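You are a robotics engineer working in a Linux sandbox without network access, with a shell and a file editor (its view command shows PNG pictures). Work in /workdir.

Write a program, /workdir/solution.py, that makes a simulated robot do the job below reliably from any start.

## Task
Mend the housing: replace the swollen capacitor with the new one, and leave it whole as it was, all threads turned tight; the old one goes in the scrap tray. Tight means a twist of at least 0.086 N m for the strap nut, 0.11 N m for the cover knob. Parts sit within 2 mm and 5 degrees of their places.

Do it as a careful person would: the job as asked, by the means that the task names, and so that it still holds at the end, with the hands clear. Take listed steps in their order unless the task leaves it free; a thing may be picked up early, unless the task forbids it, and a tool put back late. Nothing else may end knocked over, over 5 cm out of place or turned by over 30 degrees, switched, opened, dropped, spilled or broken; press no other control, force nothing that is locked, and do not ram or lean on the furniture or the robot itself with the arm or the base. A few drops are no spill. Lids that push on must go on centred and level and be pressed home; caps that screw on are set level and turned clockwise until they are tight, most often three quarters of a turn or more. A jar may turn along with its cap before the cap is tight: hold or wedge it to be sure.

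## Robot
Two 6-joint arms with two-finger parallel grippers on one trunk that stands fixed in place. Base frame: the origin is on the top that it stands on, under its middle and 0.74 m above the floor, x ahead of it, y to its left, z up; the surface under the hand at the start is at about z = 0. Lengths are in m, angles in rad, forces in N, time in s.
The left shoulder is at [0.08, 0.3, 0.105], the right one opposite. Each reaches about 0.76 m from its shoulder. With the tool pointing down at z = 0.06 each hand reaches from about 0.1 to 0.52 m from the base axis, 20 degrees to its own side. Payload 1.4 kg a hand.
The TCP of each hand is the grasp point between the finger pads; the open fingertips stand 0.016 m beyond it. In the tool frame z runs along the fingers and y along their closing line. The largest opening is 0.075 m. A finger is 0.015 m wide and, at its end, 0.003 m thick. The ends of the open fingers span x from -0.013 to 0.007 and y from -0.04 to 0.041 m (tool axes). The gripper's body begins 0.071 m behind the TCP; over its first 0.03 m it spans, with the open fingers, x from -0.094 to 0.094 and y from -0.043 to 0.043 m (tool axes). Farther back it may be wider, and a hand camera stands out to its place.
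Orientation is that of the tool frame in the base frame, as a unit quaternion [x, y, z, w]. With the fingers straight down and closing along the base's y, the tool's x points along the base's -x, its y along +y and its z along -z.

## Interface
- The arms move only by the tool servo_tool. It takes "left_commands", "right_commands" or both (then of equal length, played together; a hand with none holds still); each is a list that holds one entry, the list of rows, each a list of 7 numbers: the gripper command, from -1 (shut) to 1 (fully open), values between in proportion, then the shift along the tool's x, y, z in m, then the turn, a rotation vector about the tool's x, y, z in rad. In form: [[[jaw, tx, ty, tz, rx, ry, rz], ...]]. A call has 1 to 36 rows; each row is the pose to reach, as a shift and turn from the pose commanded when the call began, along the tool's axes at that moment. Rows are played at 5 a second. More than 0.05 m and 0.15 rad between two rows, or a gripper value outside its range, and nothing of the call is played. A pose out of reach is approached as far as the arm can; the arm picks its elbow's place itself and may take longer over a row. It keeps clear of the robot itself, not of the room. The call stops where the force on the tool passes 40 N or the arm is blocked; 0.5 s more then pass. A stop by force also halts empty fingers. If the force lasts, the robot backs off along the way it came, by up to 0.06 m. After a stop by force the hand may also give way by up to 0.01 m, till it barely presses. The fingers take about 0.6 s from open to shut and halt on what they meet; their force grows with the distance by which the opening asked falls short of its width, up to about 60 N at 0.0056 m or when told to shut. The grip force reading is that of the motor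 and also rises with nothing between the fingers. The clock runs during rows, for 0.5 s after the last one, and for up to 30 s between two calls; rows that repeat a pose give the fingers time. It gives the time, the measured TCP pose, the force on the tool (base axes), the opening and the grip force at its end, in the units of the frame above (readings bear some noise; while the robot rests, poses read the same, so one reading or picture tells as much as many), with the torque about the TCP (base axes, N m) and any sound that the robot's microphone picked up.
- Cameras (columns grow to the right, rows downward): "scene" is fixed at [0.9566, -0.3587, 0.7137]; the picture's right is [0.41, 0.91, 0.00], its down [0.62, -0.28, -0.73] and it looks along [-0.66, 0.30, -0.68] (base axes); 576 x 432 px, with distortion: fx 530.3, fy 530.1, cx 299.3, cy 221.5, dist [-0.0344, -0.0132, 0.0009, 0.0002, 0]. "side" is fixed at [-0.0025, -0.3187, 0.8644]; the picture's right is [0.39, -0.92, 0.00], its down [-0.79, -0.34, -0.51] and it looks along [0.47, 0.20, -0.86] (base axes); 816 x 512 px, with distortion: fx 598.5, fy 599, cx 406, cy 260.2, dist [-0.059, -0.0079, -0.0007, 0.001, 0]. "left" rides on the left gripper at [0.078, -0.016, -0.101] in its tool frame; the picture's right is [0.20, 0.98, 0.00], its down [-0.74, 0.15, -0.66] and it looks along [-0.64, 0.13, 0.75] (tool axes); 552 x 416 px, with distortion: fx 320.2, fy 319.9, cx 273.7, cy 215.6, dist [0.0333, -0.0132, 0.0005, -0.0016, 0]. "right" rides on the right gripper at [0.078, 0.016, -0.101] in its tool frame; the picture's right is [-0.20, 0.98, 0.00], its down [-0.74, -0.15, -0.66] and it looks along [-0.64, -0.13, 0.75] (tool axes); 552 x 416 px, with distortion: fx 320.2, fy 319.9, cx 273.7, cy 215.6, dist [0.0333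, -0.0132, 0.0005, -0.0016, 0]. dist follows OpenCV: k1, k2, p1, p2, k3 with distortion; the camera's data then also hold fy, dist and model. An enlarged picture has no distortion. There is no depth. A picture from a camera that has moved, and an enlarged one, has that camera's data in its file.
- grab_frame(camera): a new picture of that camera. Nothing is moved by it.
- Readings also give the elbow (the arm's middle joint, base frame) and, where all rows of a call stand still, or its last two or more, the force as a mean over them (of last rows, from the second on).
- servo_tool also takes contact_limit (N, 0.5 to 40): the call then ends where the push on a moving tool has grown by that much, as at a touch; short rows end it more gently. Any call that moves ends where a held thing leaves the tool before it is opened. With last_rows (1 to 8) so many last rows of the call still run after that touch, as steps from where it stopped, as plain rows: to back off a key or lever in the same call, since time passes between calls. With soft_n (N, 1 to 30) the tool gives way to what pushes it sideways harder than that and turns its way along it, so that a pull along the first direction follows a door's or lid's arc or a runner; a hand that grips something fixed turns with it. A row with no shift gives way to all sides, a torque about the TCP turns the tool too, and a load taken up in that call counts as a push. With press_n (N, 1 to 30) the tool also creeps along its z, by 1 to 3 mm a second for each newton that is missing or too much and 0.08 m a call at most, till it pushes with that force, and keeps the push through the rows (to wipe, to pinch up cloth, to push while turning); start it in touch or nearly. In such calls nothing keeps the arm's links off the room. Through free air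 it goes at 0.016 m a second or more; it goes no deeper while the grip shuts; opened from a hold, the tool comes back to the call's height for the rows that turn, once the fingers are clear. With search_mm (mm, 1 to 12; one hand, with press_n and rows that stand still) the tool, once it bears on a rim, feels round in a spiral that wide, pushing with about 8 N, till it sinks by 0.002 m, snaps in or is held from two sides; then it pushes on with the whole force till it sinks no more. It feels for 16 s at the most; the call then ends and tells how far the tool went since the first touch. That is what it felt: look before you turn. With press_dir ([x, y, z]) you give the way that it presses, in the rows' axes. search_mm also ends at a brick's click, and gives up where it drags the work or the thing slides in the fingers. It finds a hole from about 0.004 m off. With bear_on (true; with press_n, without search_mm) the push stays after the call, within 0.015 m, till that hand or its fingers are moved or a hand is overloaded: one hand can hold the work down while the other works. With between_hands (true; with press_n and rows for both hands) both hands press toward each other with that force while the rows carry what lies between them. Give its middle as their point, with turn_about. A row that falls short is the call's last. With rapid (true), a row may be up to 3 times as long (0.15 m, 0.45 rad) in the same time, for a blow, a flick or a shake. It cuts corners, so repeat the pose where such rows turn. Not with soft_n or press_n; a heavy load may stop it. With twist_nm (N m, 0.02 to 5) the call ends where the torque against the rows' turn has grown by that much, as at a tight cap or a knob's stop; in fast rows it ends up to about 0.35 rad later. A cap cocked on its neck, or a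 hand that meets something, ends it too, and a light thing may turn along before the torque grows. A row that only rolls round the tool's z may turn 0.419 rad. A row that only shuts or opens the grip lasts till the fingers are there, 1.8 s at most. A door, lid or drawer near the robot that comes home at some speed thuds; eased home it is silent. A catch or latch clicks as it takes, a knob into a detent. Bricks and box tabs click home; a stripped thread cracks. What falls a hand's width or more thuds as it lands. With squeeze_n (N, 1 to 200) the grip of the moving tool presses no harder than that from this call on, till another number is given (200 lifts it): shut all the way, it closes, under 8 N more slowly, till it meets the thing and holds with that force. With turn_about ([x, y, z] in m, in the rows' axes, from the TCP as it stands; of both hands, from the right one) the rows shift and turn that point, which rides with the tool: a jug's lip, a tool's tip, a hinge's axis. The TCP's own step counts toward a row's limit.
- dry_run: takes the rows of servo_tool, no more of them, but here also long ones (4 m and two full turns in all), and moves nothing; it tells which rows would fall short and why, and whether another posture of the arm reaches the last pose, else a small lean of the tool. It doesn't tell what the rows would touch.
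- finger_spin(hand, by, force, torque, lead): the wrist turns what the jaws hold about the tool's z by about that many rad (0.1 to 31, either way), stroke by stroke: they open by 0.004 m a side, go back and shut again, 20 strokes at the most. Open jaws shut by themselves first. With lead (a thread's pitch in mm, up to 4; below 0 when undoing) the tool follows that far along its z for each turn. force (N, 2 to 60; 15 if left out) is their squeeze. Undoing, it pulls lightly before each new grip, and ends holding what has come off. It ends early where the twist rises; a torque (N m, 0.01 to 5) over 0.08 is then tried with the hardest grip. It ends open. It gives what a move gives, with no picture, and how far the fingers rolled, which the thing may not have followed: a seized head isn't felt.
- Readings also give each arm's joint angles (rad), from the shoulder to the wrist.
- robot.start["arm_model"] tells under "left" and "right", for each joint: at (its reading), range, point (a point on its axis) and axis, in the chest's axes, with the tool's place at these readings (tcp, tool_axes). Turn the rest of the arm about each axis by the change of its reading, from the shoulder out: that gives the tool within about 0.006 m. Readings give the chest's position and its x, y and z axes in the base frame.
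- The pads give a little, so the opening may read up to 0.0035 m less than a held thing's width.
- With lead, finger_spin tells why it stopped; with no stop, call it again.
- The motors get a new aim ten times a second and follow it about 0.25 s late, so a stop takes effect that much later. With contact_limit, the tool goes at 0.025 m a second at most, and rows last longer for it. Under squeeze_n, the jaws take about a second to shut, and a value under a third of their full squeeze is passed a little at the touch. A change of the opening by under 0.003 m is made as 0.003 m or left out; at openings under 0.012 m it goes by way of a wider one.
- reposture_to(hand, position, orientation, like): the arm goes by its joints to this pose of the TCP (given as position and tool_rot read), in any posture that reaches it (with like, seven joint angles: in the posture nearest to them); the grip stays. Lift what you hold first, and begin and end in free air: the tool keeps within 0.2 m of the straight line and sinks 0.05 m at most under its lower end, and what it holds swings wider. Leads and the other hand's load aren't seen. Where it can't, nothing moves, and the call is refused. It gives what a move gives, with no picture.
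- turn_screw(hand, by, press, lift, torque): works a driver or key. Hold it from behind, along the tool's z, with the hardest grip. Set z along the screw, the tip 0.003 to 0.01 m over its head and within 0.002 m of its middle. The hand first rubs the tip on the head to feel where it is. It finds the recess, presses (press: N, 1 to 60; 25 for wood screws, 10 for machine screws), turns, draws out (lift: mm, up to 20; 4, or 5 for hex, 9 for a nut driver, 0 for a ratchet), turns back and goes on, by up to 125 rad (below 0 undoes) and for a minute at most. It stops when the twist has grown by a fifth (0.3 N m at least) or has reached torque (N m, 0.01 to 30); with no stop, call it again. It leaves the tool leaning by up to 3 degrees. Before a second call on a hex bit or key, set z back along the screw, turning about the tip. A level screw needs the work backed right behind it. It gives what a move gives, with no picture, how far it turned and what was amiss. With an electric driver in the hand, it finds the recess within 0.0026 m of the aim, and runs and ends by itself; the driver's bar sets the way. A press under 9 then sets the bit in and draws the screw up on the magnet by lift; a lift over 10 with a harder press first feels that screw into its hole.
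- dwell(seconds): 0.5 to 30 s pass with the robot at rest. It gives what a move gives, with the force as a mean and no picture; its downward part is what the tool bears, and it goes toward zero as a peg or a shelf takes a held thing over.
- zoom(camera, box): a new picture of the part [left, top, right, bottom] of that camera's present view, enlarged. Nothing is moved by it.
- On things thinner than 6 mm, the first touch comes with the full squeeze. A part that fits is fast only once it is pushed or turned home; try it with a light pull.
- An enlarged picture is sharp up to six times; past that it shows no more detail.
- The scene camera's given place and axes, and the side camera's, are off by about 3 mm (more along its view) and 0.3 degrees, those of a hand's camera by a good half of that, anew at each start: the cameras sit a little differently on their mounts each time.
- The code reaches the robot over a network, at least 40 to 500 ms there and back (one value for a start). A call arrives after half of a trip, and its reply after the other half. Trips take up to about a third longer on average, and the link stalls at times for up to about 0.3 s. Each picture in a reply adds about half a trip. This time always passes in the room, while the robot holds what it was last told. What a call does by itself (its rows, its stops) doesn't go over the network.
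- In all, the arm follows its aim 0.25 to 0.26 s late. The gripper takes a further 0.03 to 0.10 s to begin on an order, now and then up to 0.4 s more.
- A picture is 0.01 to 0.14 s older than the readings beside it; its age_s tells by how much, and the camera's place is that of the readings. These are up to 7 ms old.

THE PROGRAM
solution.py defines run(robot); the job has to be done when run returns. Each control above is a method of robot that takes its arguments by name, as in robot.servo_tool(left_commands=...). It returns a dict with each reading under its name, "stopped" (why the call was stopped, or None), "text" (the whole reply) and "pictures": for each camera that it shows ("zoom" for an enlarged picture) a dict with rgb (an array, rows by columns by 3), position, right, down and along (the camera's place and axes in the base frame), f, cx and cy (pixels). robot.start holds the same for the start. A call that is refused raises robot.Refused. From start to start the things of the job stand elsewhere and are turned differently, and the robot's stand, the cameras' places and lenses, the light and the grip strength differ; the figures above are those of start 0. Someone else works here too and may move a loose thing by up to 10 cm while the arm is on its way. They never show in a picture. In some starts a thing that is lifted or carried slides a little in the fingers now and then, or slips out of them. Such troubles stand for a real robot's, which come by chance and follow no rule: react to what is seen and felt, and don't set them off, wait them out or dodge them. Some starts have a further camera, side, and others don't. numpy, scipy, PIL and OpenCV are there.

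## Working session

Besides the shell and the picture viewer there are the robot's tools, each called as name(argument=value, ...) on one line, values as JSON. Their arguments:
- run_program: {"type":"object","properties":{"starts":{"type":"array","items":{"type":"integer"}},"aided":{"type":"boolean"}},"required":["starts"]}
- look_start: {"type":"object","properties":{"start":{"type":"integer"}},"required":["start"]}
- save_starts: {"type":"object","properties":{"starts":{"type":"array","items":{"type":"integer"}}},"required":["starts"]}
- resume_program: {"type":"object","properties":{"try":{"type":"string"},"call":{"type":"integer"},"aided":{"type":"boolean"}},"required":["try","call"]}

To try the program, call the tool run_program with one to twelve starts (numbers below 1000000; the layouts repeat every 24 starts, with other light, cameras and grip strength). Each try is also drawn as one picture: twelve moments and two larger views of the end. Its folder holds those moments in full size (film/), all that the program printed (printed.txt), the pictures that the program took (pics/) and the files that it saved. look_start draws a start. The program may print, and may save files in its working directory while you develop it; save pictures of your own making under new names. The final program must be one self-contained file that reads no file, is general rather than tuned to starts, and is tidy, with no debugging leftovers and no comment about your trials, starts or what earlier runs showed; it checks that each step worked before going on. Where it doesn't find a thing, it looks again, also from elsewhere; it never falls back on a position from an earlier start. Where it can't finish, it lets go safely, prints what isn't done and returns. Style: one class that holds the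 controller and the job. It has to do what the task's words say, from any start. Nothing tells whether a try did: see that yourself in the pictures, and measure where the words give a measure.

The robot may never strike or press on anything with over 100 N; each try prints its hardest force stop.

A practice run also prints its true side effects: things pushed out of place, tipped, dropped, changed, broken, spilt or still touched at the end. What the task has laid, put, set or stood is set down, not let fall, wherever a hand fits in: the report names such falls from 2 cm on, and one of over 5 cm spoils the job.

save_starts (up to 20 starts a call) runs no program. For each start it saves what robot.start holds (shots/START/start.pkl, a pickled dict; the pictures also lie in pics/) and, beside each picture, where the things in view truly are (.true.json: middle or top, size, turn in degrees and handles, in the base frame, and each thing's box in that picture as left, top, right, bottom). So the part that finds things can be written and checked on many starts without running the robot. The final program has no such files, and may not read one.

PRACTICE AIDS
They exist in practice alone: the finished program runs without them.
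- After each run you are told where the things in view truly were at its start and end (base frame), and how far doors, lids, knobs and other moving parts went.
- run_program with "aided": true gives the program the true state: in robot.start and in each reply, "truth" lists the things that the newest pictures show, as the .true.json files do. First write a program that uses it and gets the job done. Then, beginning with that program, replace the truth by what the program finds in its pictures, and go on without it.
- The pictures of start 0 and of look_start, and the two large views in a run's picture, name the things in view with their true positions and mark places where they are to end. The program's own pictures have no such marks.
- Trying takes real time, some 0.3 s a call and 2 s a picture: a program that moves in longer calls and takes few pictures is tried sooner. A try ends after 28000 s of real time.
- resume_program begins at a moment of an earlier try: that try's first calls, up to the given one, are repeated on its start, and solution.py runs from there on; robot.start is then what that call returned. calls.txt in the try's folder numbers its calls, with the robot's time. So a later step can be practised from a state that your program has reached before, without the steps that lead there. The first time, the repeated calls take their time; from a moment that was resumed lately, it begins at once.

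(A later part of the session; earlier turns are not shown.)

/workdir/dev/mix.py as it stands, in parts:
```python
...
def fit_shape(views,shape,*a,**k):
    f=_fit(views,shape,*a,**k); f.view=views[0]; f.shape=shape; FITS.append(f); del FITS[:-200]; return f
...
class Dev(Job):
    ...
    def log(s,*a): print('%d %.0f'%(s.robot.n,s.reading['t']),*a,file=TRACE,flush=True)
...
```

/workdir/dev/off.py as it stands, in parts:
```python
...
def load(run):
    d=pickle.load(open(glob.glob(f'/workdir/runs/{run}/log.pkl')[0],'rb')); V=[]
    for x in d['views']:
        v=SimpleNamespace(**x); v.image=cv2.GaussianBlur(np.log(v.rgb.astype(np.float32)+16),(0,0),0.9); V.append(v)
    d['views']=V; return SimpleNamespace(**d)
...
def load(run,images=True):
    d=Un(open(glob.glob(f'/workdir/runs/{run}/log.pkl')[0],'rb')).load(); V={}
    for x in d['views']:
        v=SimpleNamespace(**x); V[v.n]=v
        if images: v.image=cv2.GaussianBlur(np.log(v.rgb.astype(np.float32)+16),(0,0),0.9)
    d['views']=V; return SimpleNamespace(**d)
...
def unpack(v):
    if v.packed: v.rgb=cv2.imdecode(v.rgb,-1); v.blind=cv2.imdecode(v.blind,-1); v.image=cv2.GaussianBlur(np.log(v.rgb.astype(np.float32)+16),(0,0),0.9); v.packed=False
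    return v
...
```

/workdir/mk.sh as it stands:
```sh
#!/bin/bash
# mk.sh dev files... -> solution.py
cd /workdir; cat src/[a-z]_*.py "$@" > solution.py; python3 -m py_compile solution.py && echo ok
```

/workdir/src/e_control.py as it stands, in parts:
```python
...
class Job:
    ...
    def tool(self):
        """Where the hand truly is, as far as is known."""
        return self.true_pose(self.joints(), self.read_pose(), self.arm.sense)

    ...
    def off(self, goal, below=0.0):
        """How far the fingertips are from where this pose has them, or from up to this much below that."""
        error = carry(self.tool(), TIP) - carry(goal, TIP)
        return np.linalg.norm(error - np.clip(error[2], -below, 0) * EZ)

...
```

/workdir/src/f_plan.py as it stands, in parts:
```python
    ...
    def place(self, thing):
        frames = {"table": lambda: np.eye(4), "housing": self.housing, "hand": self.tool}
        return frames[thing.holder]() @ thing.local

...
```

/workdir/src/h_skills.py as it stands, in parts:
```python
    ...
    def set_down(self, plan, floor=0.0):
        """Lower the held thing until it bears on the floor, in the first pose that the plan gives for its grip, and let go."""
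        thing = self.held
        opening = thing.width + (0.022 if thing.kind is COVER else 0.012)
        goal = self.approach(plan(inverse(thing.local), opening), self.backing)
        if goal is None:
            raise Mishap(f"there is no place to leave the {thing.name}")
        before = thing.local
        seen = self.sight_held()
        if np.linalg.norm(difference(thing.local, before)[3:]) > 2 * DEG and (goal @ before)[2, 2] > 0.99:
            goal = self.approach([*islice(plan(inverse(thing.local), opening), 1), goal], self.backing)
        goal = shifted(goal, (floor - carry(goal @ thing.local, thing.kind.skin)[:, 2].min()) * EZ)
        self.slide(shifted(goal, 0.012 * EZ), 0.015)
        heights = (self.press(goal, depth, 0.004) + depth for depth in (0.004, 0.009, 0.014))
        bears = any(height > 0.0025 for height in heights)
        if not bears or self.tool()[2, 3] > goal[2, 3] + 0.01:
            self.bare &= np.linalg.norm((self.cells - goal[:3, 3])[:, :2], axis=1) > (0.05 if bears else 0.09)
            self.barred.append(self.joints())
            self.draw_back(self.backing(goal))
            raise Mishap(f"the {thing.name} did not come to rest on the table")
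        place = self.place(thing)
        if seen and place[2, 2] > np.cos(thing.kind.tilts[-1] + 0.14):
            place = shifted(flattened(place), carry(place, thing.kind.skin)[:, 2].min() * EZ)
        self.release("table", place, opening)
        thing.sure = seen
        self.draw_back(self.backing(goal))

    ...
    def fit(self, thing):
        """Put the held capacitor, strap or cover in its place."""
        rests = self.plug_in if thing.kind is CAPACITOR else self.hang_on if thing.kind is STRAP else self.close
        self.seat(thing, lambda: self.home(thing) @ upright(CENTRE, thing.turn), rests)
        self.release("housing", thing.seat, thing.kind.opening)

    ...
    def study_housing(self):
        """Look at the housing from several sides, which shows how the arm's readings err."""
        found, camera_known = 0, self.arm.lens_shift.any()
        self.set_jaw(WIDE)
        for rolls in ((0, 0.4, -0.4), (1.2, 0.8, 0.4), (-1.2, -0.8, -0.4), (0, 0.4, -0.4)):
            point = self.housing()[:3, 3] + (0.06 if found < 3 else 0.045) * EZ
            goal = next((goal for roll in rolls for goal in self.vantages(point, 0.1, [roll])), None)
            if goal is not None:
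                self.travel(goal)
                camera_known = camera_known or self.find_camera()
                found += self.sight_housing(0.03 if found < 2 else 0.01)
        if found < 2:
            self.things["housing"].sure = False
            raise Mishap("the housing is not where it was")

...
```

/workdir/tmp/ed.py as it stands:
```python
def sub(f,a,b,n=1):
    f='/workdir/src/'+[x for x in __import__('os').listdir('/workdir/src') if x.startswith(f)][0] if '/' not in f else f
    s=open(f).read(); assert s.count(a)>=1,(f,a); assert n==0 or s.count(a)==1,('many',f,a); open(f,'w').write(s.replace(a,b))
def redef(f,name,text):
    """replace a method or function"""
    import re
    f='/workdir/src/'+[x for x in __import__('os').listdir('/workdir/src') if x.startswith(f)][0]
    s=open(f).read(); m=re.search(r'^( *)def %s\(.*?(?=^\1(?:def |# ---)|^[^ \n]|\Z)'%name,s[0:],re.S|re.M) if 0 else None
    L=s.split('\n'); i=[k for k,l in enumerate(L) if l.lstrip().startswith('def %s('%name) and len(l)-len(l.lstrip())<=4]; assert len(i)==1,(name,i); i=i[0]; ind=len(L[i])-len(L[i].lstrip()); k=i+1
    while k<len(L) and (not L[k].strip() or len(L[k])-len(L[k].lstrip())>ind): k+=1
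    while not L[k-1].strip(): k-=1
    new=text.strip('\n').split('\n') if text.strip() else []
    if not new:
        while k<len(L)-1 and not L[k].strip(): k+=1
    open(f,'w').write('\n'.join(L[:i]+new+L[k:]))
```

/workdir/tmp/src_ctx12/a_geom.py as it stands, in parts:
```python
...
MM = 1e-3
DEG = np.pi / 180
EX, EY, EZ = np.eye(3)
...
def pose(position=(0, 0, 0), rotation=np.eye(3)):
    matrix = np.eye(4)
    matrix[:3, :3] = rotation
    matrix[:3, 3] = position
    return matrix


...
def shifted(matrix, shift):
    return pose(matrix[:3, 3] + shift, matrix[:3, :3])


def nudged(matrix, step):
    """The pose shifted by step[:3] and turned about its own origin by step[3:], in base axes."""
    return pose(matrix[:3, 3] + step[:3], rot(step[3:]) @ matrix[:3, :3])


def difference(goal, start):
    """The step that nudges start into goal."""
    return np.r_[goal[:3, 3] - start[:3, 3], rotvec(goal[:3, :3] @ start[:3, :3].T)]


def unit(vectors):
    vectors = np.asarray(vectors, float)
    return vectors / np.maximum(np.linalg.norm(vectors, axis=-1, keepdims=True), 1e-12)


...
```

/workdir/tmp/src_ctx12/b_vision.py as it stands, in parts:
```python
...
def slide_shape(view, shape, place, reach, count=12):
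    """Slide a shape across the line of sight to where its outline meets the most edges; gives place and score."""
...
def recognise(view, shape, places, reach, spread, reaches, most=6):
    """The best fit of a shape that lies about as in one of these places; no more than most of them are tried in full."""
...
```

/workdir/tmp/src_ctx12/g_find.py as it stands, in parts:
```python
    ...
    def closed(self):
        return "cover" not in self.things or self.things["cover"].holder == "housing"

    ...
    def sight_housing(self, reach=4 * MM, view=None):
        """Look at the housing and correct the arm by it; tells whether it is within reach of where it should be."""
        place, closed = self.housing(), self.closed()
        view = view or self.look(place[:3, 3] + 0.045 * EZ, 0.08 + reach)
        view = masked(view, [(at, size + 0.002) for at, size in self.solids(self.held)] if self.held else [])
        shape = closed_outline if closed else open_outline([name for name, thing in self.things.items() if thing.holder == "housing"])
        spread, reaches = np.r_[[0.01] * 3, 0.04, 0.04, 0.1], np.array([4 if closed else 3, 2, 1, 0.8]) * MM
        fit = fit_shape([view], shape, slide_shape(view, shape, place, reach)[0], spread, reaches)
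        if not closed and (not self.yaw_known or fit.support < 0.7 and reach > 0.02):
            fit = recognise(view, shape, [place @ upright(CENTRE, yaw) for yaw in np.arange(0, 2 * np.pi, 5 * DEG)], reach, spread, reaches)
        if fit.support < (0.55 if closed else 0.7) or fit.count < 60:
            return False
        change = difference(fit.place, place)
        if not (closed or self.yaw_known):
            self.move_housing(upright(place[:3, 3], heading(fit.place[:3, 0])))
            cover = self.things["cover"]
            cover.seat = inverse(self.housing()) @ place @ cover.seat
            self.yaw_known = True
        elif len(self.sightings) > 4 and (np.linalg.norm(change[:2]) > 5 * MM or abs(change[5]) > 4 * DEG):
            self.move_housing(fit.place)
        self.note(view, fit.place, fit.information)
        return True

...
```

View /workdir/tmp/a.png

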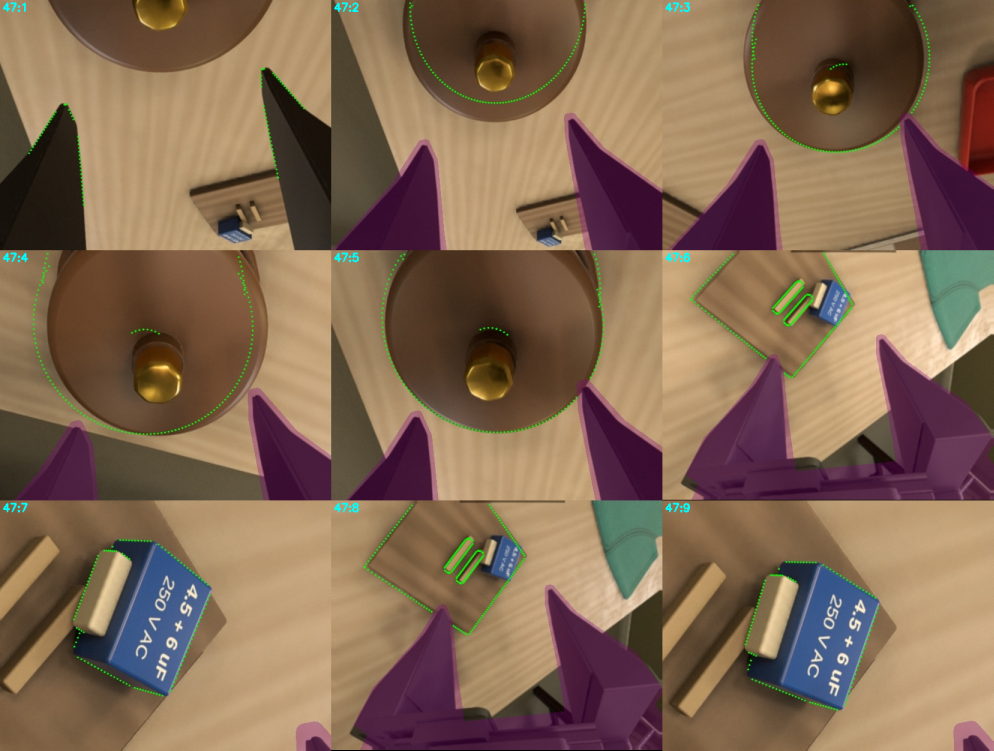

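```bash
cd /workdir; sed -n 1,324p src/b_vision.py | grep -n "" | sed -n 95,290p | cut -d: -f2-; ls tmp/*.py | tr '\n' ' '
```

```text
        parts.append(rim[side != end if soft else side | end])
    return np.vstack(parts)


def oblong(centre, length, width, corner, spacing=MM):
    """The straight sides of a level rectangle, short of its corners."""
    sides = [(sign * across * breadth / 2, along * (span / 2 - corner))
             for along, across, span, breadth in ((EX, EY, length, width), (EY, EX, width, length)) for sign in (1, -1)]
    return np.vstack([edge(centre + out - reach, centre + out + reach, out, 0, spacing) for out, reach in sides])


def block(place, size, eye, polarity=0, rounding=0.0, creases=False, spacing=1.5 * MM):
    """The contour of a box with rounded edges, centred at place; with creases, also the edges between seen faces."""
    half, local = np.asarray(size) / 2, carry(inverse(place), eye)
    parts = [np.zeros((0, 10))]
    for along in range(3):
        for signs in ((1, 1), (1, -1), (-1, 1), (-1, -1)):
            faces = np.delete(np.eye(3), along, 0) * np.array(signs)[:, None]
            middle, reach = faces.sum(0) * (half - rounding), np.eye(3)[along] * (half[along] - rounding - 0.5 * MM)
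            seen = faces @ (local - middle) > 0
            if seen.sum() == 1:
                out = unit(np.cross(reach, local - middle))
                out *= np.sign(out @ faces.sum(0))
                parts.append(edge(middle + rounding * out - reach, middle + rounding * out + reach, out, polarity, spacing))
            elif seen.all() and creases:
                out = unit(faces.sum(0))
                parts.append(edge(middle + rounding * out - reach, middle + rounding * out + reach, faces[0] - faces[1], 0, spacing))
    return placed(place, np.vstack(parts))


def placed(place, outline):
    return np.c_[carry(place, outline[:, :3]), outline[:, 3:6] @ place[:3, :3].T, outline[:, 6:9] @ place[:3, :3].T, outline[:, 9]]


def unhidden(outline, eye, cylinders=(), boxes=()):
    """The part of an outline that no upright cylinder (x, y, radius, low, high) or box (place, size) hides."""
    points = outline[:, :3]
    rays = eye - points + 1e-9
    seen = np.ones(len(points), bool)
    for x, y, radius, low, high in cylinders:
        limits = np.sort((np.array([low, high]) - points[:, 2:]) / rays[:, 2:], axis=1).clip(0, 1)
        flat = points[:, :2] - (x, y)
        nearest = np.clip(-(flat * rays[:, :2]).sum(1) / (rays[:, :2] ** 2).sum(1), limits[:, 0], limits[:, 1])
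        seen &= (limits[:, 1] <= limits[:, 0]) | (np.linalg.norm(flat + nearest[:, None] * rays[:, :2], axis=1) > radius)
    for place, size in boxes:
        local, turned = carry(inverse(place), points), rays @ place[:3, :3]
        limits = np.sort([(sign * np.asarray(size) / 2 - local) / turned for sign in (-1, 1)], axis=0)
        seen &= limits[0].max(1).clip(0, 1) >= limits[1].min(1).clip(0, 1)
    return outline[seen]


def trace(view, shape, place):
    """The visible points of a shape at this place, their pixels, their normals in the picture and polarities."""
    outline = shape(carry(inverse(place), view.pose[:3, 3]))
    points = carry(place, outline[:, :3])
    pixels = project(view, points)
    along = project(view, points + 1e-4 * outline[:, 3:6] @ place[:3, :3].T) - pixels
    out = project(view, points + 1e-4 * outline[:, 6:9] @ place[:3, :3].T) - pixels
    normals = unit(along[:, ::-1] * (1, -1))
    normals *= np.where((normals * out).sum(1) < 0, -1, 1)[:, None]
    seen = in_sight(view, pixels) if len(pixels) else np.zeros(0, bool)
    return points[seen], pixels[seen], normals[seen], outline[seen, 9]


def edge_strength(slopes, polarity):
    """How clear an edge these colour slopes make, from 0 to 1."""
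    size = np.sqrt((slopes ** 2).mean(-1))
    size = np.where(polarity * slopes.mean(-1) < 0, 0, size)
    return size / (size + 0.05)


def measure_edges(view, shape, place, reach):
    """For each point of the shape, how far the nearest clear edge lies (m), and how a nudge of the shape changes that."""
    points, pixels, normals, polarity = trace(view, shape, place)
    if len(points) < 3:
        return np.zeros((0, 6)), np.zeros(0), np.zeros(0), np.zeros(0)
    local = carry(inverse(view.pose), points)
    grain = local[:, 2] / view.focal[0]
    steps = np.arange(-1, 1.001, 1 / np.ceil(max(2.5, reach / np.median(grain)) * 1.5))
    span = np.maximum(2.5, reach / grain)
    line = pixels[:, None] + (steps * span[:, None])[..., None] * normals[:, None]
    sideways = normals[:, None, ::-1] * (1, -1)
    profile = sum(sample(view.image, line + k * sideways, cv2.INTER_CUBIC) for k in (-2, -0.7, 0.7, 2)) / 4
    spacing = span * (steps[1] - steps[0])
    strength = edge_strength(np.gradient(profile, axis=1) / spacing[:, None, None], polarity[:, None])
    left, middle, right = strength[:, :-2], strength[:, 1:-1], strength[:, 2:]
    crests = np.where((middle >= left) & (middle > right), middle * (1 - 0.4 * steps[1:-1] ** 2), 0)
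    rows, best = np.arange(len(points)), crests.argmax(1)
    left, middle, right = left[rows, best], middle[rows, best], right[rows, best]
    fine = np.clip(0.5 * (left - right) / np.minimum(left - 2 * middle + right, -1e-9), -0.5, 0.5)
    gaps = (steps[best + 1] * span + fine * spacing) * grain
    rates = np.c_[normals, -(normals * local[:, :2]).sum(1) / local[:, 2]] @ view.pose[:3, :3].T
    rates = np.c_[rates, np.cross(points - place[:3, 3], rates)]
    return rates, gaps, np.clip((crests[rows, best] - 0.15) / 0.3, 0, 1), grain


def fit_shape(views, shape, place, spread, reaches, prior=None):
    """Refine a shape's place by the edges in these views; spread is the doubt about each of its six freedoms."""
    prior = place if prior is None else prior
    stiffness = np.diag(1 / np.square(spread))
    information, support, count = np.zeros((6, 6)), 0.0, 0
    for reach in reaches:
        rates, gaps, clarity, grain = map(np.concatenate, zip(*(measure_edges(view, shape, place, reach) for view in views)))
        count = len(gaps)
        if count < 6:
            break
        noise = np.hypot(np.hypot(0.4 * grain, 0.08 * MM), reach / 12)
        step = np.zeros(6)
        for tolerance in (8, 4, 2.5, 2, 2):
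            agreement = 1 / (1 + ((gaps - rates @ step) / (tolerance * noise)) ** 2) ** 2
            weighted = rates.T * (clarity * agreement / noise ** 2) / 4
            information = weighted @ rates
            step = np.linalg.solve(information + stiffness, weighted @ gaps + stiffness @ difference(prior, place))
        place = nudged(place, step)
        support = (clarity * (np.abs(gaps - rates @ step) < 3 * noise)).mean()
    return SimpleNamespace(place=place, information=information, support=support, count=count)


def shift_scores(view, shape, place, shifts, blur=1.0):
    """How well the shape's outline meets edges when it is moved in the picture by each of these pixel shifts."""
    _, pixels, normals, polarity = trace(view, shape, place)
    if len(pixels) < 6:
        return np.zeros(len(shifts))
    cache = view.__dict__.setdefault("slopes", {})
    if blur not in cache:
        soft = cv2.GaussianBlur(view.image, (0, 0), blur)
        cache[blur] = [cv2.Sobel(soft, cv2.CV_32F, dx, 1 - dx) * np.float32(np.hypot(1, blur) / 8) for dx in (1, 0)]
    moved = pixels[:, None] + shifts
    slopes = sum(sample(part, moved) * normals[:, k, None, None].astype(np.float32) for k, part in enumerate(cache[blur]))
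    return edge_strength(slopes, polarity[:, None]).sum(0) / (len(pixels) + 10)


def slide_shape(view, shape, place, reach, count=12):
    """Slide a shape across the line of sight to where its outline meets the most edges; gives place and score."""
    grain = carry(inverse(view.pose), place[:3, 3])[2] / view.focal[0]
    steps = np.linspace(-1, 1, 2 * count + 1) * reach / grain
    shifts = np.stack(np.meshgrid(steps, steps), -1).reshape(-1, 2)
    scores = shift_scores(view, shape, place, shifts, max(1.0, round(0.5 * (steps[1] - steps[0]))))
    return shifted(place, view.pose[:3, :2] @ shifts[scores.argmax()] * grain), scores.max()


def track(view, shape, place, reach, spread):
    """The best fit of a shape that lies within reach of this place."""
    reaches = np.array([2.5, 1.5, 1, 0.7]) * MM
    starts = [place] + [slide_shape(view, shape, place, share * reach)[0] for share in (1, 0.5)]
    return max((fit_shape([view], shape, start, spread, reaches, place) for start in starts), key=lambda fit: fit.support)


def recognise(view, shape, places, reach, spread, reaches, most=6):
    """The best fit of a shape that lies about as in one of these places; no more than most of them are tried in full."""
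    slid = sorted((slide_shape(view, shape, place, reach, 8) + (place[2, 3],) for place in places), key=lambda entry: -entry[1])
    fits = []
    for place, _, height in slid[:most]:
        place = pose(back_project(view, project(view, place[:3, 3]), height), place[:3, :3])
        fits.append(fit_shape([view], shape, place, spread, reaches))
        if len(fits) >= 6 and max(fit.support for fit in fits) > 0.9:
            break
    return max(fits, key=lambda fit: fit.count * (fit.support - 0.6) if fit.support > 0.6 else fit.support - 0.6)


def scan(view, shape, place, reach):
    """The best fit of a large round thing that stands anywhere within reach of this place."""
    places = [shifted(place, point) for point in lattice(CENTRE, reach, 0.04)]
    return recognise(view, shape, places, 0.03, np.r_[0.02, 0.02, 0.003, 1e-3, 1e-3, 1e-3], np.array([8, 5, 3, 2, 1.5]) * MM)


# Ranges of log(red / green), log(blue / green) and log brightness, all relative to the table's wood.
WOOD = np.array([0.11, -0.25])
COLOURS = {"wood": ((-0.045, 0.07), (-0.1, 0.07), (-0.38, 0.6)), "board": ((0.015, 0.1), (-0.13, -0.01), (-0.7, 0.1)),
           "brown": ((0.1, 0.35), (-0.27, 0.06), (-1.4, 0.1)), "brass": ((-0.2, 0.5), (-3, -0.28), (-3, 1)),
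           "red": ((0.38, 3), (-0.7, 0.3), (-3, 1)), "blue": ((-3, -0.1), (0.3, 3), (-3, 1)),
           "soot": ((-0.2, 0.35), (-0.3, 0.3), (-3, -0.8))}


def tint(view, colour):
    """Which pixels have this colour."""
    if not hasattr(view, "tones"):
        tones = np.dstack([view.image[..., ::2] - view.image[..., 1:2], view.image.mean(-1)])
        wood = tones[(np.abs(tones[..., :2] - WOOD) < (0.08, 0.1)).all(-1) & (tones[..., 2] > 4.3)]
        wood = wood[wood[:, 2] >= np.percentile(wood[:, 2], 40)] if len(wood) > 5000 else np.array([[*WOOD, 5.1]])
        view.tones = tones - np.median(wood, axis=0)
    low, high = np.array(COLOURS[colour]).T
    return ((view.tones > low) & (view.tones < high)).all(-1).astype(np.float32)


def spot_values(view, values, points, offsets):
    """The values at these offsets (m) across the line of sight from each point; 0 where they are not seen."""
    depth = carry(inverse(view.pose), points)[:, 2].clip(0.01)
    pixels = project(view, points)[:, None] + offsets * (view.focal[0] / depth)[:, None, None]
    seen = in_sight(view, pixels, 1) & (depth > 0.05)[:, None]
    return sample(values, pixels) * seen


def blob_scores(view, colour, points, inner, outer):
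    """How well a patch of this colour, between the two radii in size, fits round each point."""
    circle = np.array([level(angle)[:2] for angle in np.arange(12) * np.pi / 6])
tmp/bd.py tmp/c.py tmp/cal.py tmp/cat.py tmp/cfg.py tmp/ck.py tmp/e.py tmp/e1.py tmp/e2.py tmp/e3.py tmp/e4.py tmp/e5.py tmp/e6.py tmp/e7.py tmp/ed.py tmp/f1.py tmp/f2.py tmp/g1.py tmp/g2.py tmp/h1.py tmp/h_sweep.py tmp/i1.py tmp/i2.py tmp/i3.py tmp/i4.py tmp/k1.py tmp/k2.py tmp/k3.py tmp/k4.py tmp/k5.py tmp/m24.py tmp/mk_items.py tmp/mont.py tmp/n1.py tmp/n2.py tmp/n3.py tmp/o1.py tmp/o10.py tmp/o2.py tmp/o3.py tmp/o4.py tmp/o5.py tmp/o6.py tmp/o7.py tmp/o8.py tmp/o9.py tmp/p1.py tmp/p2.py tmp/p3.py tmp/p4.py tmp/p5.py tmp/p6.py tmp/p7.py tmp/p8.py tmp/p9.py tmp/q.py tmp/q1.py tmp/q2.py tmp/q3.py tmp/q4.py tmp/q5.py tmp/q6.py tmp/r1.py tmp/s.py tmp/sv.py tmp/t.py tmp/t1.py tmp/t10.py tmp/t11.py tmp/t2.py tmp/t3.py tmp/t4.py tmp/t5.py tmp/t6.py tmp/t7.py tmp/t8.py tmp/t9.py tmp/tb.py tmp/tb2.py tmp/w.py tmp/w1.py tmp/w2.py tmp/w3.py tmp/x1.py 
```

```bash
cd /workdir; for f in runs/0[3-5]*/trace.txt; do awk -v f=$f '/STEP 2 /{on=1} /STEP 3 /{on=0} on&&/sight_housing/{match($0,/sup [0-9.]+/); s=s" "substr($0,RSTART+4,4); match($0,/mis [0-9]+/); s=s"/"substr($0,RSTART+4,RLENGTH-4)} END{if(s)print f,s}' $f; done | sed 's/runs.//;s/.trace.txt//' | awk '{k=$1; sub(/.*start/,"",k); if(!(k in seen)){seen[k]=1; print}}' | awk '{bad=0; for(i=2;i<=NF;i++){split($i,a,"/"); if(a[1]<0.9||a[2]>20)bad=1}; if(bad)print; n++} END{print n}'; cat tmp/s.py | head -20; sed -n 1,40p src/b_vision.py
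```

```text
032_start11  0.69/16 0.68/5 0.80/373 0.81/580
032_start20  0.58/13 0.97/76 0.98/12 0.93/4
033_start83  0.99/30 0.98/1 0.89/0 0.90/4
038_start116  0.59/16 0.77/460 0.97/48 0.98/27
044_start131  0.65/6 0.99/31 0.84/4 0.88/8
046_start129  0.98/65 0.96/0 0.97/0 0.97/1
055_start47  0.73/14 0.70/19 0.67/154 0.97/830
53
exec(open('/workdir/dev/off.py').read())
ims=[]; r=None
for k in sys.argv[3:]:
    if '_start' in k: r=glob.glob(f'/workdir/runs/{k}')[0]; tag=k.split('start')[1]; continue
    f=glob.glob(f'{r}/v{int(k):03d}.jpg' if k.isdigit() else f'{r}/{k}')
    if not f: print('none',k); continue
    im=cv2.imread(f[0])[...,::-1]; ims.append(label(cv2.resize(im,(552,int(552*im.shape[0]/im.shape[1])),interpolation=cv2.INTER_AREA),tag+':'+k))
mont(ims,int(sys.argv[1]),scale=float(sys.argv[2]))

# ------------------------------------------------------------------ pictures

def make_view(picture):
    """A picture without distortion, with its camera's pose and lens."""
    rgb = picture["rgb"]
    focal = np.array([picture["f"], picture.get("fy", picture["f"])], float)
    centre = np.array([picture["cx"], picture["cy"]], float)
    if picture.get("dist") is not None:
        lens = np.array([[focal[0], 0, centre[0]], [0, focal[1], centre[1]], [0, 0, 1]])
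        maps = cv2.initUndistortRectifyMap(lens, np.asarray(picture["dist"], float), None, lens, rgb.shape[1::-1], cv2.CV_32FC1)
        rgb = cv2.remap(rgb, *maps, cv2.INTER_LINEAR, borderMode=cv2.BORDER_REPLICATE)
    axes = Rotation.from_matrix(np.array([picture["right"], picture["down"], picture["along"]]).T).as_matrix()
    image = cv2.GaussianBlur(np.log(rgb.astype(np.float32) + 16), (0, 0), 0.9)
    return SimpleNamespace(rgb=rgb, image=image, focal=focal, centre=centre, size=np.array(rgb.shape[1::-1]),
                           pose=pose(picture["position"], axes), blind=np.zeros(rgb.shape[:2], np.uint8))


def project(view, points):
    local = carry(inverse(view.pose), points)
    return local[..., :2] / np.maximum(local[..., 2:], 1e-4) * view.focal + view.centre


def back_project(view, pixels, height):
    """Where the rays through these pixels meet a level plane."""
    flat = (np.asarray(pixels, float) - view.centre) / view.focal
    rays = np.concatenate([flat, np.ones_like(flat[..., :1])], -1) @ view.pose[:3, :3].T
    return view.pose[:3, 3] + rays * ((height - view.pose[2, 3]) / np.minimum(rays[..., 2:], -1e-3))


def sample(image, pixels, method=cv2.INTER_LINEAR):
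    grid = np.clip(pixels, -1e4, 1e4).astype(np.float32).reshape(len(pixels), -1, 2)
    values = [cv2.remap(image, grid[k:k + 30000], None, method, borderMode=cv2.BORDER_REPLICATE) for k in range(0, len(grid), 30000)]
    return np.concatenate(values).reshape(pixels.shape[:-1] + image.shape[2:])


def in_sight(view, pixels, margin=4):
    inside = np.all((pixels > margin) & (pixels < view.size - 1 - margin), axis=-1)
    return inside & (sample(view.blind, pixels, cv2.INTER_NEAREST) == 0)
```

```bash
cd /workdir; cat dev/off.py | head -50; cat tmp/w.py
```

```text
"""offline helpers: exec(open('dev/off.py').read())"""
import sys,pickle,glob,json,time
exec(''.join(open(f).read() for f in sorted(glob.glob('/workdir/src/[a-d]_*.py'))))
np.set_printoptions(precision=2, suppress=True, linewidth=170)
def toolof(rd,h): return pose(rd[h+'_position'],Rotation.from_quat(rd[h+'_tool_rot']).as_matrix())
def blindfingers(v,M,gap,grow=0.002):
    for s in finger_solids(gap):
        P=carry(M,s); L=carry(inverse(v.pose),P)
        paint(v,v.blind,P,grow*v.focal[0]/0.13)
def draw(v,shape=None,place=None,s=2,col=(0,255,0),im=None,blind=True):
    if im is None:
        im=v.rgb.copy()
        if blind: im[v.blind>0]=(im[v.blind>0]*0.7+[40,0,40]).astype(np.uint8)
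        im=cv2.resize(im,None,fx=s,fy=s,interpolation=cv2.INTER_CUBIC)
    if shape is not None:
        for u in trace(v,shape,place)[1]: cv2.circle(im,tuple(np.round(((u+.5)*s-.5)*16).astype(int)),14,col,-1,cv2.LINE_AA,4)
    return im
def mont(ims,n,f='/workdir/tmp/a.png',scale=1):
    h=max(i.shape[0] for i in ims); w=max(i.shape[1] for i in ims)
    M=np.zeros((h*((len(ims)+n-1)//n),w*n,3),np.uint8)
    for k,i in enumerate(ims): M[k//n*h:k//n*h+i.shape[0],k%n*w:k%n*w+i.shape[1]]=i
    if scale!=1: M=cv2.resize(M,None,fx=scale,fy=scale,interpolation=cv2.INTER_AREA)
    cv2.imwrite(f,M[...,::-1])
def tune(items,shape,PD,keys,spread,its=4,reach=.0008,sd=1.0):
    """items: list of [view,place]; refines PD and the places"""
    P0=dict(PD)
    for it in range(its):
        n=len(keys); A=np.eye(n)/sd**2; b=np.array([P0[k]-PD[k] for k in keys])/sd**2; back=[]; allg=[]
        for v,pl in items:
            rates,gaps,cl,gr=measure_edges(v,shape,pl,reach); X0=trace(v,shape,pl)[0]; D=[]
            H=np.zeros((n+6,n+6)); r=np.zeros(n+6)
            for k in keys:
                PD[k]+=1e-5; X1=trace(v,shape,pl)[0]; PD[k]-=1e-5
                if len(X1)!=len(X0) or len(gaps)==0: break
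                D.append(((X1-X0)*rates[:,:3]).sum(1)/1e-5)
            else:
                no=np.hypot(.4*gr,.0001); Jm=np.c_[np.array(D).T,rates]; w=cl/(1+(gaps/no/2)**2)**2/no**2/4
                H=Jm.T@(Jm*w[:,None]); r=Jm.T@(gaps*w); allg.append(gaps[cl>.5])
            H[n:,n:]+=np.diag(1/np.square(spread)); Hi=np.linalg.inv(H[n:,n:]); K=H[:n,n:]@Hi
            A+=H[:n,:n]-K@H[n:,:n]; b+=r[:n]-K@r[n:]; back.append((Hi,H[n:,:n],r[n:]))
        d=np.linalg.solve(A,b)
        for k,x in zip(keys,d): PD[k]+=x
        for item,(Hi,B,r) in zip(items,back): item[1]=nudged(item[1],Hi@(r-B@d))
        print('median gap %.3f'%(np.median(np.abs(np.concatenate(allg)))*1000),{k:round(float(PD[k]),2) for k in keys})
    print('sd',dict(zip(keys,np.sqrt(np.diag(np.linalg.inv(A))).round(2).tolist())))
def load(run):
    d=pickle.load(open(glob.glob(f'/workdir/runs/{run}/log.pkl')[0],'rb')); V=[]
    for x in d['views']:
        v=SimpleNamespace(**x); v.image=cv2.GaussianBlur(np.log(v.rgb.astype(np.float32)+16),(0,0),0.9); V.append(v)
    d['views']=V; return SimpleNamespace(**d)
exec(open('/workdir/dev/off.py').read())
ims=[]
for k in sys.argv[3:]:
    if '_start' in k: d=load(k,False); tag=k.split('start')[1]; continue
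    ims.append(label(unpack(d.views[int(k)]).rgb,tag+':'+k))
mont(ims,int(sys.argv[1]),scale=float(sys.argv[2]))
```

```bash
cd /workdir; sed -n 50,90p dev/off.py; cat > tmp/cl1.py <<'E'
exec(open('/workdir/dev/off.py').read())
import os
items=[]; seen=set()
for f in sorted(glob.glob('runs/0[3-5]*/log.pkl')):
    run=f.split('/')[1]; st=run.split('start')[1]
    if st in seen or 'STEP 2 ' not in open(f.replace('log.pkl','trace.txt')).read(): continue
    try: d=load(run,False)
    except Exception as e: print(run,e); continue
    S=[s for s in d.sights if s['fn']=='sight_housing'][:4]
    if len(S)<4: continue
    seen.add(st)
    for k,s in enumerate(S): items.append((st,k,d.views[s['v']],s['prior']))
pickle.dump(items,open('tmp/closed.pkl','wb')); print(len(items))
E
python3 tmp/cl1.py
```

```text
    d['views']=V; return SimpleNamespace(**d)
def label(im,t):
    im=np.ascontiguousarray(im).copy(); cv2.putText(im,str(t),(4,18),0,0.6,(0,255,255),2); return im
def truths(k):
    T={}
    for f in glob.glob(f'/workdir/shots/{k}/pics/*.true.json'):
        for t in json.load(open(f))['things']: T[t['name']]=t
    return T
KINDS={k:globals()[k] for k in 'HOUSING TRAY BOARD LEAFLET COVER KNOB NUT STRAP CAPACITOR SWOLLEN'.split()}
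class Un(pickle.Unpickler):
    def persistent_load(s,k): return KINDS[k]
def load(run,images=True):
    d=Un(open(glob.glob(f'/workdir/runs/{run}/log.pkl')[0],'rb')).load(); V={}
    for x in d['views']:
        v=SimpleNamespace(**x); V[v.n]=v
        if images: v.image=cv2.GaussianBlur(np.log(v.rgb.astype(np.float32)+16),(0,0),0.9)
    d['views']=V; return SimpleNamespace(**d)
def load(run,images=True):
    f=open(glob.glob(f'/workdir/runs/{run}/log.pkl')[0],'rb'); d=SimpleNamespace(views={},calls=[],sights=[])
    while True:
        try: k,x=Un(f).load()
        except Exception: break
        if k=='call': d.calls.append(x)
        elif k=='sight': d.sights.append(SimpleNamespace(**x))
        else: v=d.views[x['n']]=SimpleNamespace(**x); v.packed=True; images and unpack(v)
    return d
def unpack(v):
    if v.packed: v.rgb=cv2.imdecode(v.rgb,-1); v.blind=cv2.imdecode(v.blind,-1); v.image=cv2.GaussianBlur(np.log(v.rgb.astype(np.float32)+16),(0,0),0.9); v.packed=False
    return v
def items(name,fns=None,runs='*'):
    out=[]
    for f in sorted(glob.glob(f'/workdir/tmp/items/{name}_{runs}.pkl')):
        for d in pickle.load(open(f,'rb')):
            if fns and d['fn'] not in fns: continue
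            d=SimpleNamespace(**d); v=d.view=SimpleNamespace(**d.view); v.rgb=cv2.imdecode(v.rgb,-1); v.blind=cv2.imdecode(v.blind,-1)
            v.image=cv2.GaussianBlur(np.log(v.rgb.astype(np.float32)+16),(0,0),0.9)
            if d.fn=='sight_held': v.pose=v.tool@v.mount; d.prior=v.tool@d.prior; d.after=v.tool@d.after
            d.id=d.run[-2:]+':'+str(v.n); out.append(d)
    return out
def crop(d,r,size=640,place=None):
    v=d.view; P=d.after if place is None else place; u=project(v,P[:3,3]); h=int(r*v.focal[0]/np.linalg.norm(P[:3,3]-v.pose[:3,3])); return u,hTraceback (most recent call last):
  File "/workdir/tmp/cl1.py", line 9, in <module>
    S=[s for s in d.sights if s['fn']=='sight_housing'][:4]
                              ~^^^^^^
TypeError: 'types.SimpleNamespace' object is not subscriptable
```

```bash
cd /workdir; sed -i "s/s\['fn'\]/s.fn/; s/s\['v'\]/s.v/; s/s\['prior'\]/s.prior/" tmp/cl1.py; python3 tmp/cl1.py; cat > tmp/cl2.py <<'E'
exec(open('/workdir/dev/off.py').read())
items=pickle.load(open('tmp/closed.pkl','rb'))
spread=np.r_[[0.01]*3,0.04,0.04,0.1]
def old(v,place,reach): return fit_shape([v],closed_outline,slide_shape(v,closed_outline,place,reach)[0],spread,np.array([4,2,1,.8])*MM)
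def new(v,place,reach):
    ray=unit(place[:3,3]+0.05*EZ-v.pose[:3,3])
    fits=[fit_shape([v],closed_outline,slide_shape(v,closed_outline,shifted(place,k*reach*ray),reach)[0],spread,np.array([4,2,1,.8])*MM) for k in (0,-.35,.35,-.7,.7)]
    return fits
for st,k,v,P in items:
    v=unpack(SimpleNamespace(**vars(v))); reach=.03 if k<2 else .01
    a=old(v,P,reach)
    if a.support<.9:
        t=time.time(); F=new(v,P,reach); b=max(F,key=lambda f:f.support)
        ray=unit(P[:3,3]+0.05*EZ-v.pose[:3,3])
        print(st,k,'%.2f'%a.support,[round(float(f.support),2) for f in F],difference(b.place,P)[:3]*1e3,difference(b.place,P)[3:]/DEG,'depth %.0f'%((b.place-P)[:3,3]@ray*1e3),'%.1fs'%(time.time()-t))
E
python3 tmp/cl2.py
```

```text
192
83 2 0.89 [0.89, 0.89, 0.89, 0.89, 0.89] [-1.67  0.24 -0.74] [-0.02  0.36 -0.  ] depth 1 0.1s
116 0 0.59 [0.59, 0.97, 0.47, 0.74, 0.34] [ 4.85 22.92 -3.78] [ 3.82  2.61 -0.02] depth -1 0.1s
116 1 0.77 [0.77, 0.97, 0.56, 0.78, 0.45] [-8.56 -1.43  4.03] [ 3.41  1.58 -0.02] depth -7 0.1s
11 0 0.64 [0.64, 0.71, 0.44, 0.67, 0.39] [  5.11  38.49 -11.62] [2.1  0.4  0.02] depth -2 0.1s
11 1 0.68 [0.68, 0.98, 0.61, 0.99, 0.53] [-6.68 -0.78  6.16] [ 1.68  1.95 -0.  ] depth -8 0.1s
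11 2 0.81 [0.81, 0.8, 0.66, 0.8, 0.36] [-3.85  3.77  4.92] [ 2.75  1.31 -0.01] depth -6 0.1s
11 3 0.81 [0.81, 0.83, 0.63, 0.83, 0.6] [-2.68  0.06  5.74] [ 2.25  1.49 -0.  ] depth -6 0.1s
131 0 0.65 [0.65, 0.99, 0.45, 0.99, 0.39] [-6.67 33.05 -4.73] [ 4.91  4.44 -0.02] depth -9 0.1s
131 2 0.84 [0.84, 0.84, 0.54, 0.84, 0.55] [0.58 5.29 2.23] [ 1.35 -0.51  0.  ] depth -4 0.1s
131 3 0.88 [0.88, 0.88, 0.88, 0.88, 0.59] [-0.92 -0.68  1.46] [ 0.17  0.68 -0.  ] depth -1 0.1s
47 0 0.73 [0.73, 1.0, 0.74, 1.0, 0.57] [-20.63  -1.27  -6.12] [ 0.34  0.84 -0.  ] depth -3 0.1s
47 1 0.70 [0.7, 0.96, 0.66, 0.96, 0.52] [-9.47 -2.23  5.65] [ 2.05  1.77 -0.01] depth -7 0.1s
47 2 0.67 [0.67, 0.71, 0.69, 0.98, 0.69] [-7.22  4.84  9.15] [3.85 2.51 0.  ] depth -11 0.1s
```

```bash
cd /workdir; for f in runs/0[3-5]*/trace.txt; do awk -v f=$f '/== STEP/{st=$5} /sight_housing/{match($0,/sup [0-9.]+/); s=substr($0,RSTART+4,4); match($0,/mis [0-9]+/); m=substr($0,RSTART+4,RLENGTH-4); ok=($0~/False/)?"F":"T"; print f,st,s,m,ok}' $f; done > tmp/hs.txt; python3 - <<'E'
import numpy as np, collections
R=[l.split() for l in open('/workdir/tmp/hs.txt')]; R=[r for r in R if len(r)==5]
print(len(R))
by=collections.defaultdict(list)
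for f,st,s,m,ok in R:
    if f[5:8]>='039': by[int(st)].append((float(s),int(m),ok))
for st in sorted(by):
    a=np.array([x[0] for x in by[st] if x[2]=='T']); m=np.array([x[1] for x in by[st] if x[2]=='T'])
    print(st,len(a),'fail',sum(x[2]=='F' for x in by[st]),np.percentile(a,[0,2,10,50]).round(2),np.percentile(m,[50,90,98,100]))
print([ (r[0][5:-10],)+tuple(r[1:4]) for r in R if r[4]=='T' and float(r[2])<.8 and r[0][5:8]>='039'])
E
```

```text
2628
2 264 fail 0 [0.6  0.67 0.93 0.97] [  1.     4.7  136.58 830.  ]
5 159 fail 0 [0.8  0.81 0.84 0.93] [1.   2.   4.84 6.  ]
6 177 fail 1 [0.71 0.79 0.83 0.89] [2.000e+00 4.000e+00 1.000e+01 2.161e+03]
7 166 fail 0 [0.79 0.8  0.84 0.9 ] [ 4.   9.  15.7 42. ]
8 153 fail 0 [0.79 0.81 0.83 0.89] [ 3.    7.8  13.92 42.  ]
9 36 fail 0 [0.81 0.81 0.83 0.87] [ 4.  13.  38.2 48. ]
10 45 fail 0 [0.77 0.78 0.83 0.88] [ 5.  15.2 35.6 40. ]
11 93 fail 0 [  0.81   0.82   0.87 628.  ] [  6.    19.8   41.48 100.  ]
12 85 fail 0 [  0.82   0.82   0.84 660.  ] [ 5.   11.6  25.92 41.  ]
13 171 fail 0 [0.74 0.77 0.8  0.86] [ 3.   8.  15.8 21. ]
14 173 fail 0 [0.75 0.77 0.81 0.88] [  9.    34.6   99.92 155.  ]
15 29 fail 0 [0.82 0.83 0.88 0.94] [11.   18.8  25.32 27.  ]
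16 179 fail 0 [0.81 0.84 0.91 0.97] [13.   22.2  34.44 59.  ]
[('040_start104', '6', '0.76', '5'), ('040_start104', '6', '0.77', '1'), ('040_start104', '13', '0.79', '1'), ('040_start104', '13', '0.77', '2'), ('040_start104', '13', '0.76', '2'), ('040_start104', '14', '0.78', '7'), ('040_start104', '14', '0.75', '2'), ('040_start104', '14', '0.76', '6'), ('040_start115', '13', '0.79', '3'), ('040_start115', '13', '0.79', '4'), ('040_start115', '13', '0.78', '0'), ('040_start116', '2', '0.60', '18'), ('040_start116', '6', '0.75', '10'), ('040_start116', '8', '0.79', '1'), ('040_start119', '13', '0.78', '2'), ('040_start119', '13', '0.78', '1'), ('040_start119', '13', '0.76', '1'), ('041_start122', '13', '0.79', '4'), ('041_start122', '13', '0.79', '3'), ('041_start122', '14', '0.76', '131'), ('041_start122', '14', '0.77', '107'), ('041_start122', '14', '0.79', '74'), ('041_start125', '6', '0.71', '8'), ('041_start125', '7', '0.79', '1'), ('041_start125', '7', '0.79', '1'), ('041_start125', '13', '0.78', '2'), ('041_start125', '13', '0.79', '2'), ('041_start125', '14', '0.79', '11'), ('042_start11', '2', '0.64', '10'), ('042_start11', '2', '0.68', '3'), ('042_start3', '13', '0.77', '5'), ('042_start3', '13', '0.74', '4'), ('042_start6', '7', '0.79', '5'), ('042_start6', '10', '0.77', '9'), ('042_start6', '10', '0.78', '21'), ('042_start6', '10', '0.79', '5'), ('042_start6', '13', '0.79', '5'), ('042_start6', '13', '0.78', '4'), ('044_start131', '2', '0.65', '6'), ('046_start131', '2', '0.65', '13'), ('047_start11', '2', '0.66', '8'), ('047_start11', '2', '0.68', '5'), ('055_start47', '2', '0.73', '14'), ('055_start47', '2', '0.70', '19'), ('055_start47', '2', '0.67', '154')]
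```

```bash
cd /workdir; cat > tmp/cl2.py <<'E'
exec(open('/workdir/dev/off.py').read())
items=pickle.load(open('tmp/closed.pkl','rb'))
spread=np.r_[[0.01]*3,0.04,0.04,0.1]; R=np.array([4,2,1,.8])*MM
def old(v,place,reach): return fit_shape([v],closed_outline,slide_shape(v,closed_outline,place,reach)[0],spread,R)
def A(v,place,reach):
    ray=v.pose[:3,2]
    return max((fit_shape([v],closed_outline,slide_shape(v,closed_outline,shifted(place,k*reach*ray),reach)[0],spread,R) for k in (0,-.25,.25,-.5,.5)),key=lambda f:f.support)
def B(v,place,reach): return recognise(v,closed_outline,[shifted(place,k*reach*EZ) for k in (0,-.25,.25,-.5,.5)],reach,spread,R)
rng=np.random.default_rng(0); res=[]
for st,k,v,P in items:
    v=unpack(SimpleNamespace(**vars(v)))
    ref=max([A(v,P,.045),A(v,P,.02),B(v,P,.045)],key=lambda f:f.support)
    if ref.support<.9: print(st,k,'ref %.2f'%ref.support)
    if k>1: continue
    row=[f(v,P,r) for f,r in ((old,.03),(A,.03),(A,.045),(B,.03),(B,.045))]
    res.append([np.linalg.norm((f.place-ref.place)[:3,3])<.002 for f in row])
    for _ in range(2):
        d=rng.normal(size=6)*np.r_[.014,.014,.008,.035,.035,0]; Q=nudged(ref.place,d)
        row=[f(v,Q,r) for f,r in ((old,.03),(A,.03),(A,.045),(B,.03),(B,.045))]
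        res.append([f.support>ref.support-.04 for f in row])
res=np.array(res); print(res[::3].mean(0),np.vstack([res[1::3],res[2::3]]).mean(0))
E
python3 tmp/cl2.py
```

```text
83 2 ref 0.89
11 2 ref 0.81
11 3 ref 0.83
131 2 ref 0.84
131 3 ref 0.88
[0.93 0.99 0.99 1.   0.98] [0.54 0.93 0.94 0.88 0.83]
```

```bash
cd /workdir; cat > tmp/e.py <<'E'
exec(open('tmp/ed.py').read())
sub('b','''def recognise(view''','''def seek(view, shape, place, reach, spread, reaches):
    """The best fit of a large shape that lies within reach of this place, and may be somewhat nearer or farther than it."""
    count = round(reach / 0.016)
    starts = (slide_shape(view, shape, shifted(place, 0.008 * step * view.pose[:3, 2]), reach)[0] for step in range(-count, count + 1))
    return max((fit_shape([view], shape, start, spread, reaches) for start in starts), key=lambda fit: fit.support)


def recognise(view''')
sub('g','fit = fit_shape([view], shape, slide_shape(view, shape, place, reach)[0], spread, reaches)','fit = seek(view, shape, place, reach, spread, reaches)')
sub('g','if fit.support < (0.55 if closed else 0.7) or fit.count < 60:','if fit.support < 0.7 or fit.count < 60:')
sub('h','self.sight_housing(0.03 if found < 2 else 0.01)','self.sight_housing(0.04 if found < 2 else 0.012)')
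sub('h','if not bears or self.tool()[2, 3] > goal[2, 3] + 0.01:','if not bears or self.tool()[2, 3] > goal[2, 3] + 0.01 + 0.004 * len(self.barred):')
E
python3 tmp/e.py; echo "LAST=5; MAXCALL=400" > tmp/cfg.py; ./mk.sh dev/mix.py tmp/cfg.py; cat tmp/sum.sh
```

```text
ok
cd /workdir; for d in runs/$1_start*; do echo "-- $d $(tail -1 $d/trace.txt)"; grep -E "grasp|MISS|gap [0-9.]*/|release|!!|DROP" $d/trace.txt | grep -v '!! Mishap the fingers missed' | head -${2:-4} | cut -c1-130 | sed 's/new capacitor//'; done
```

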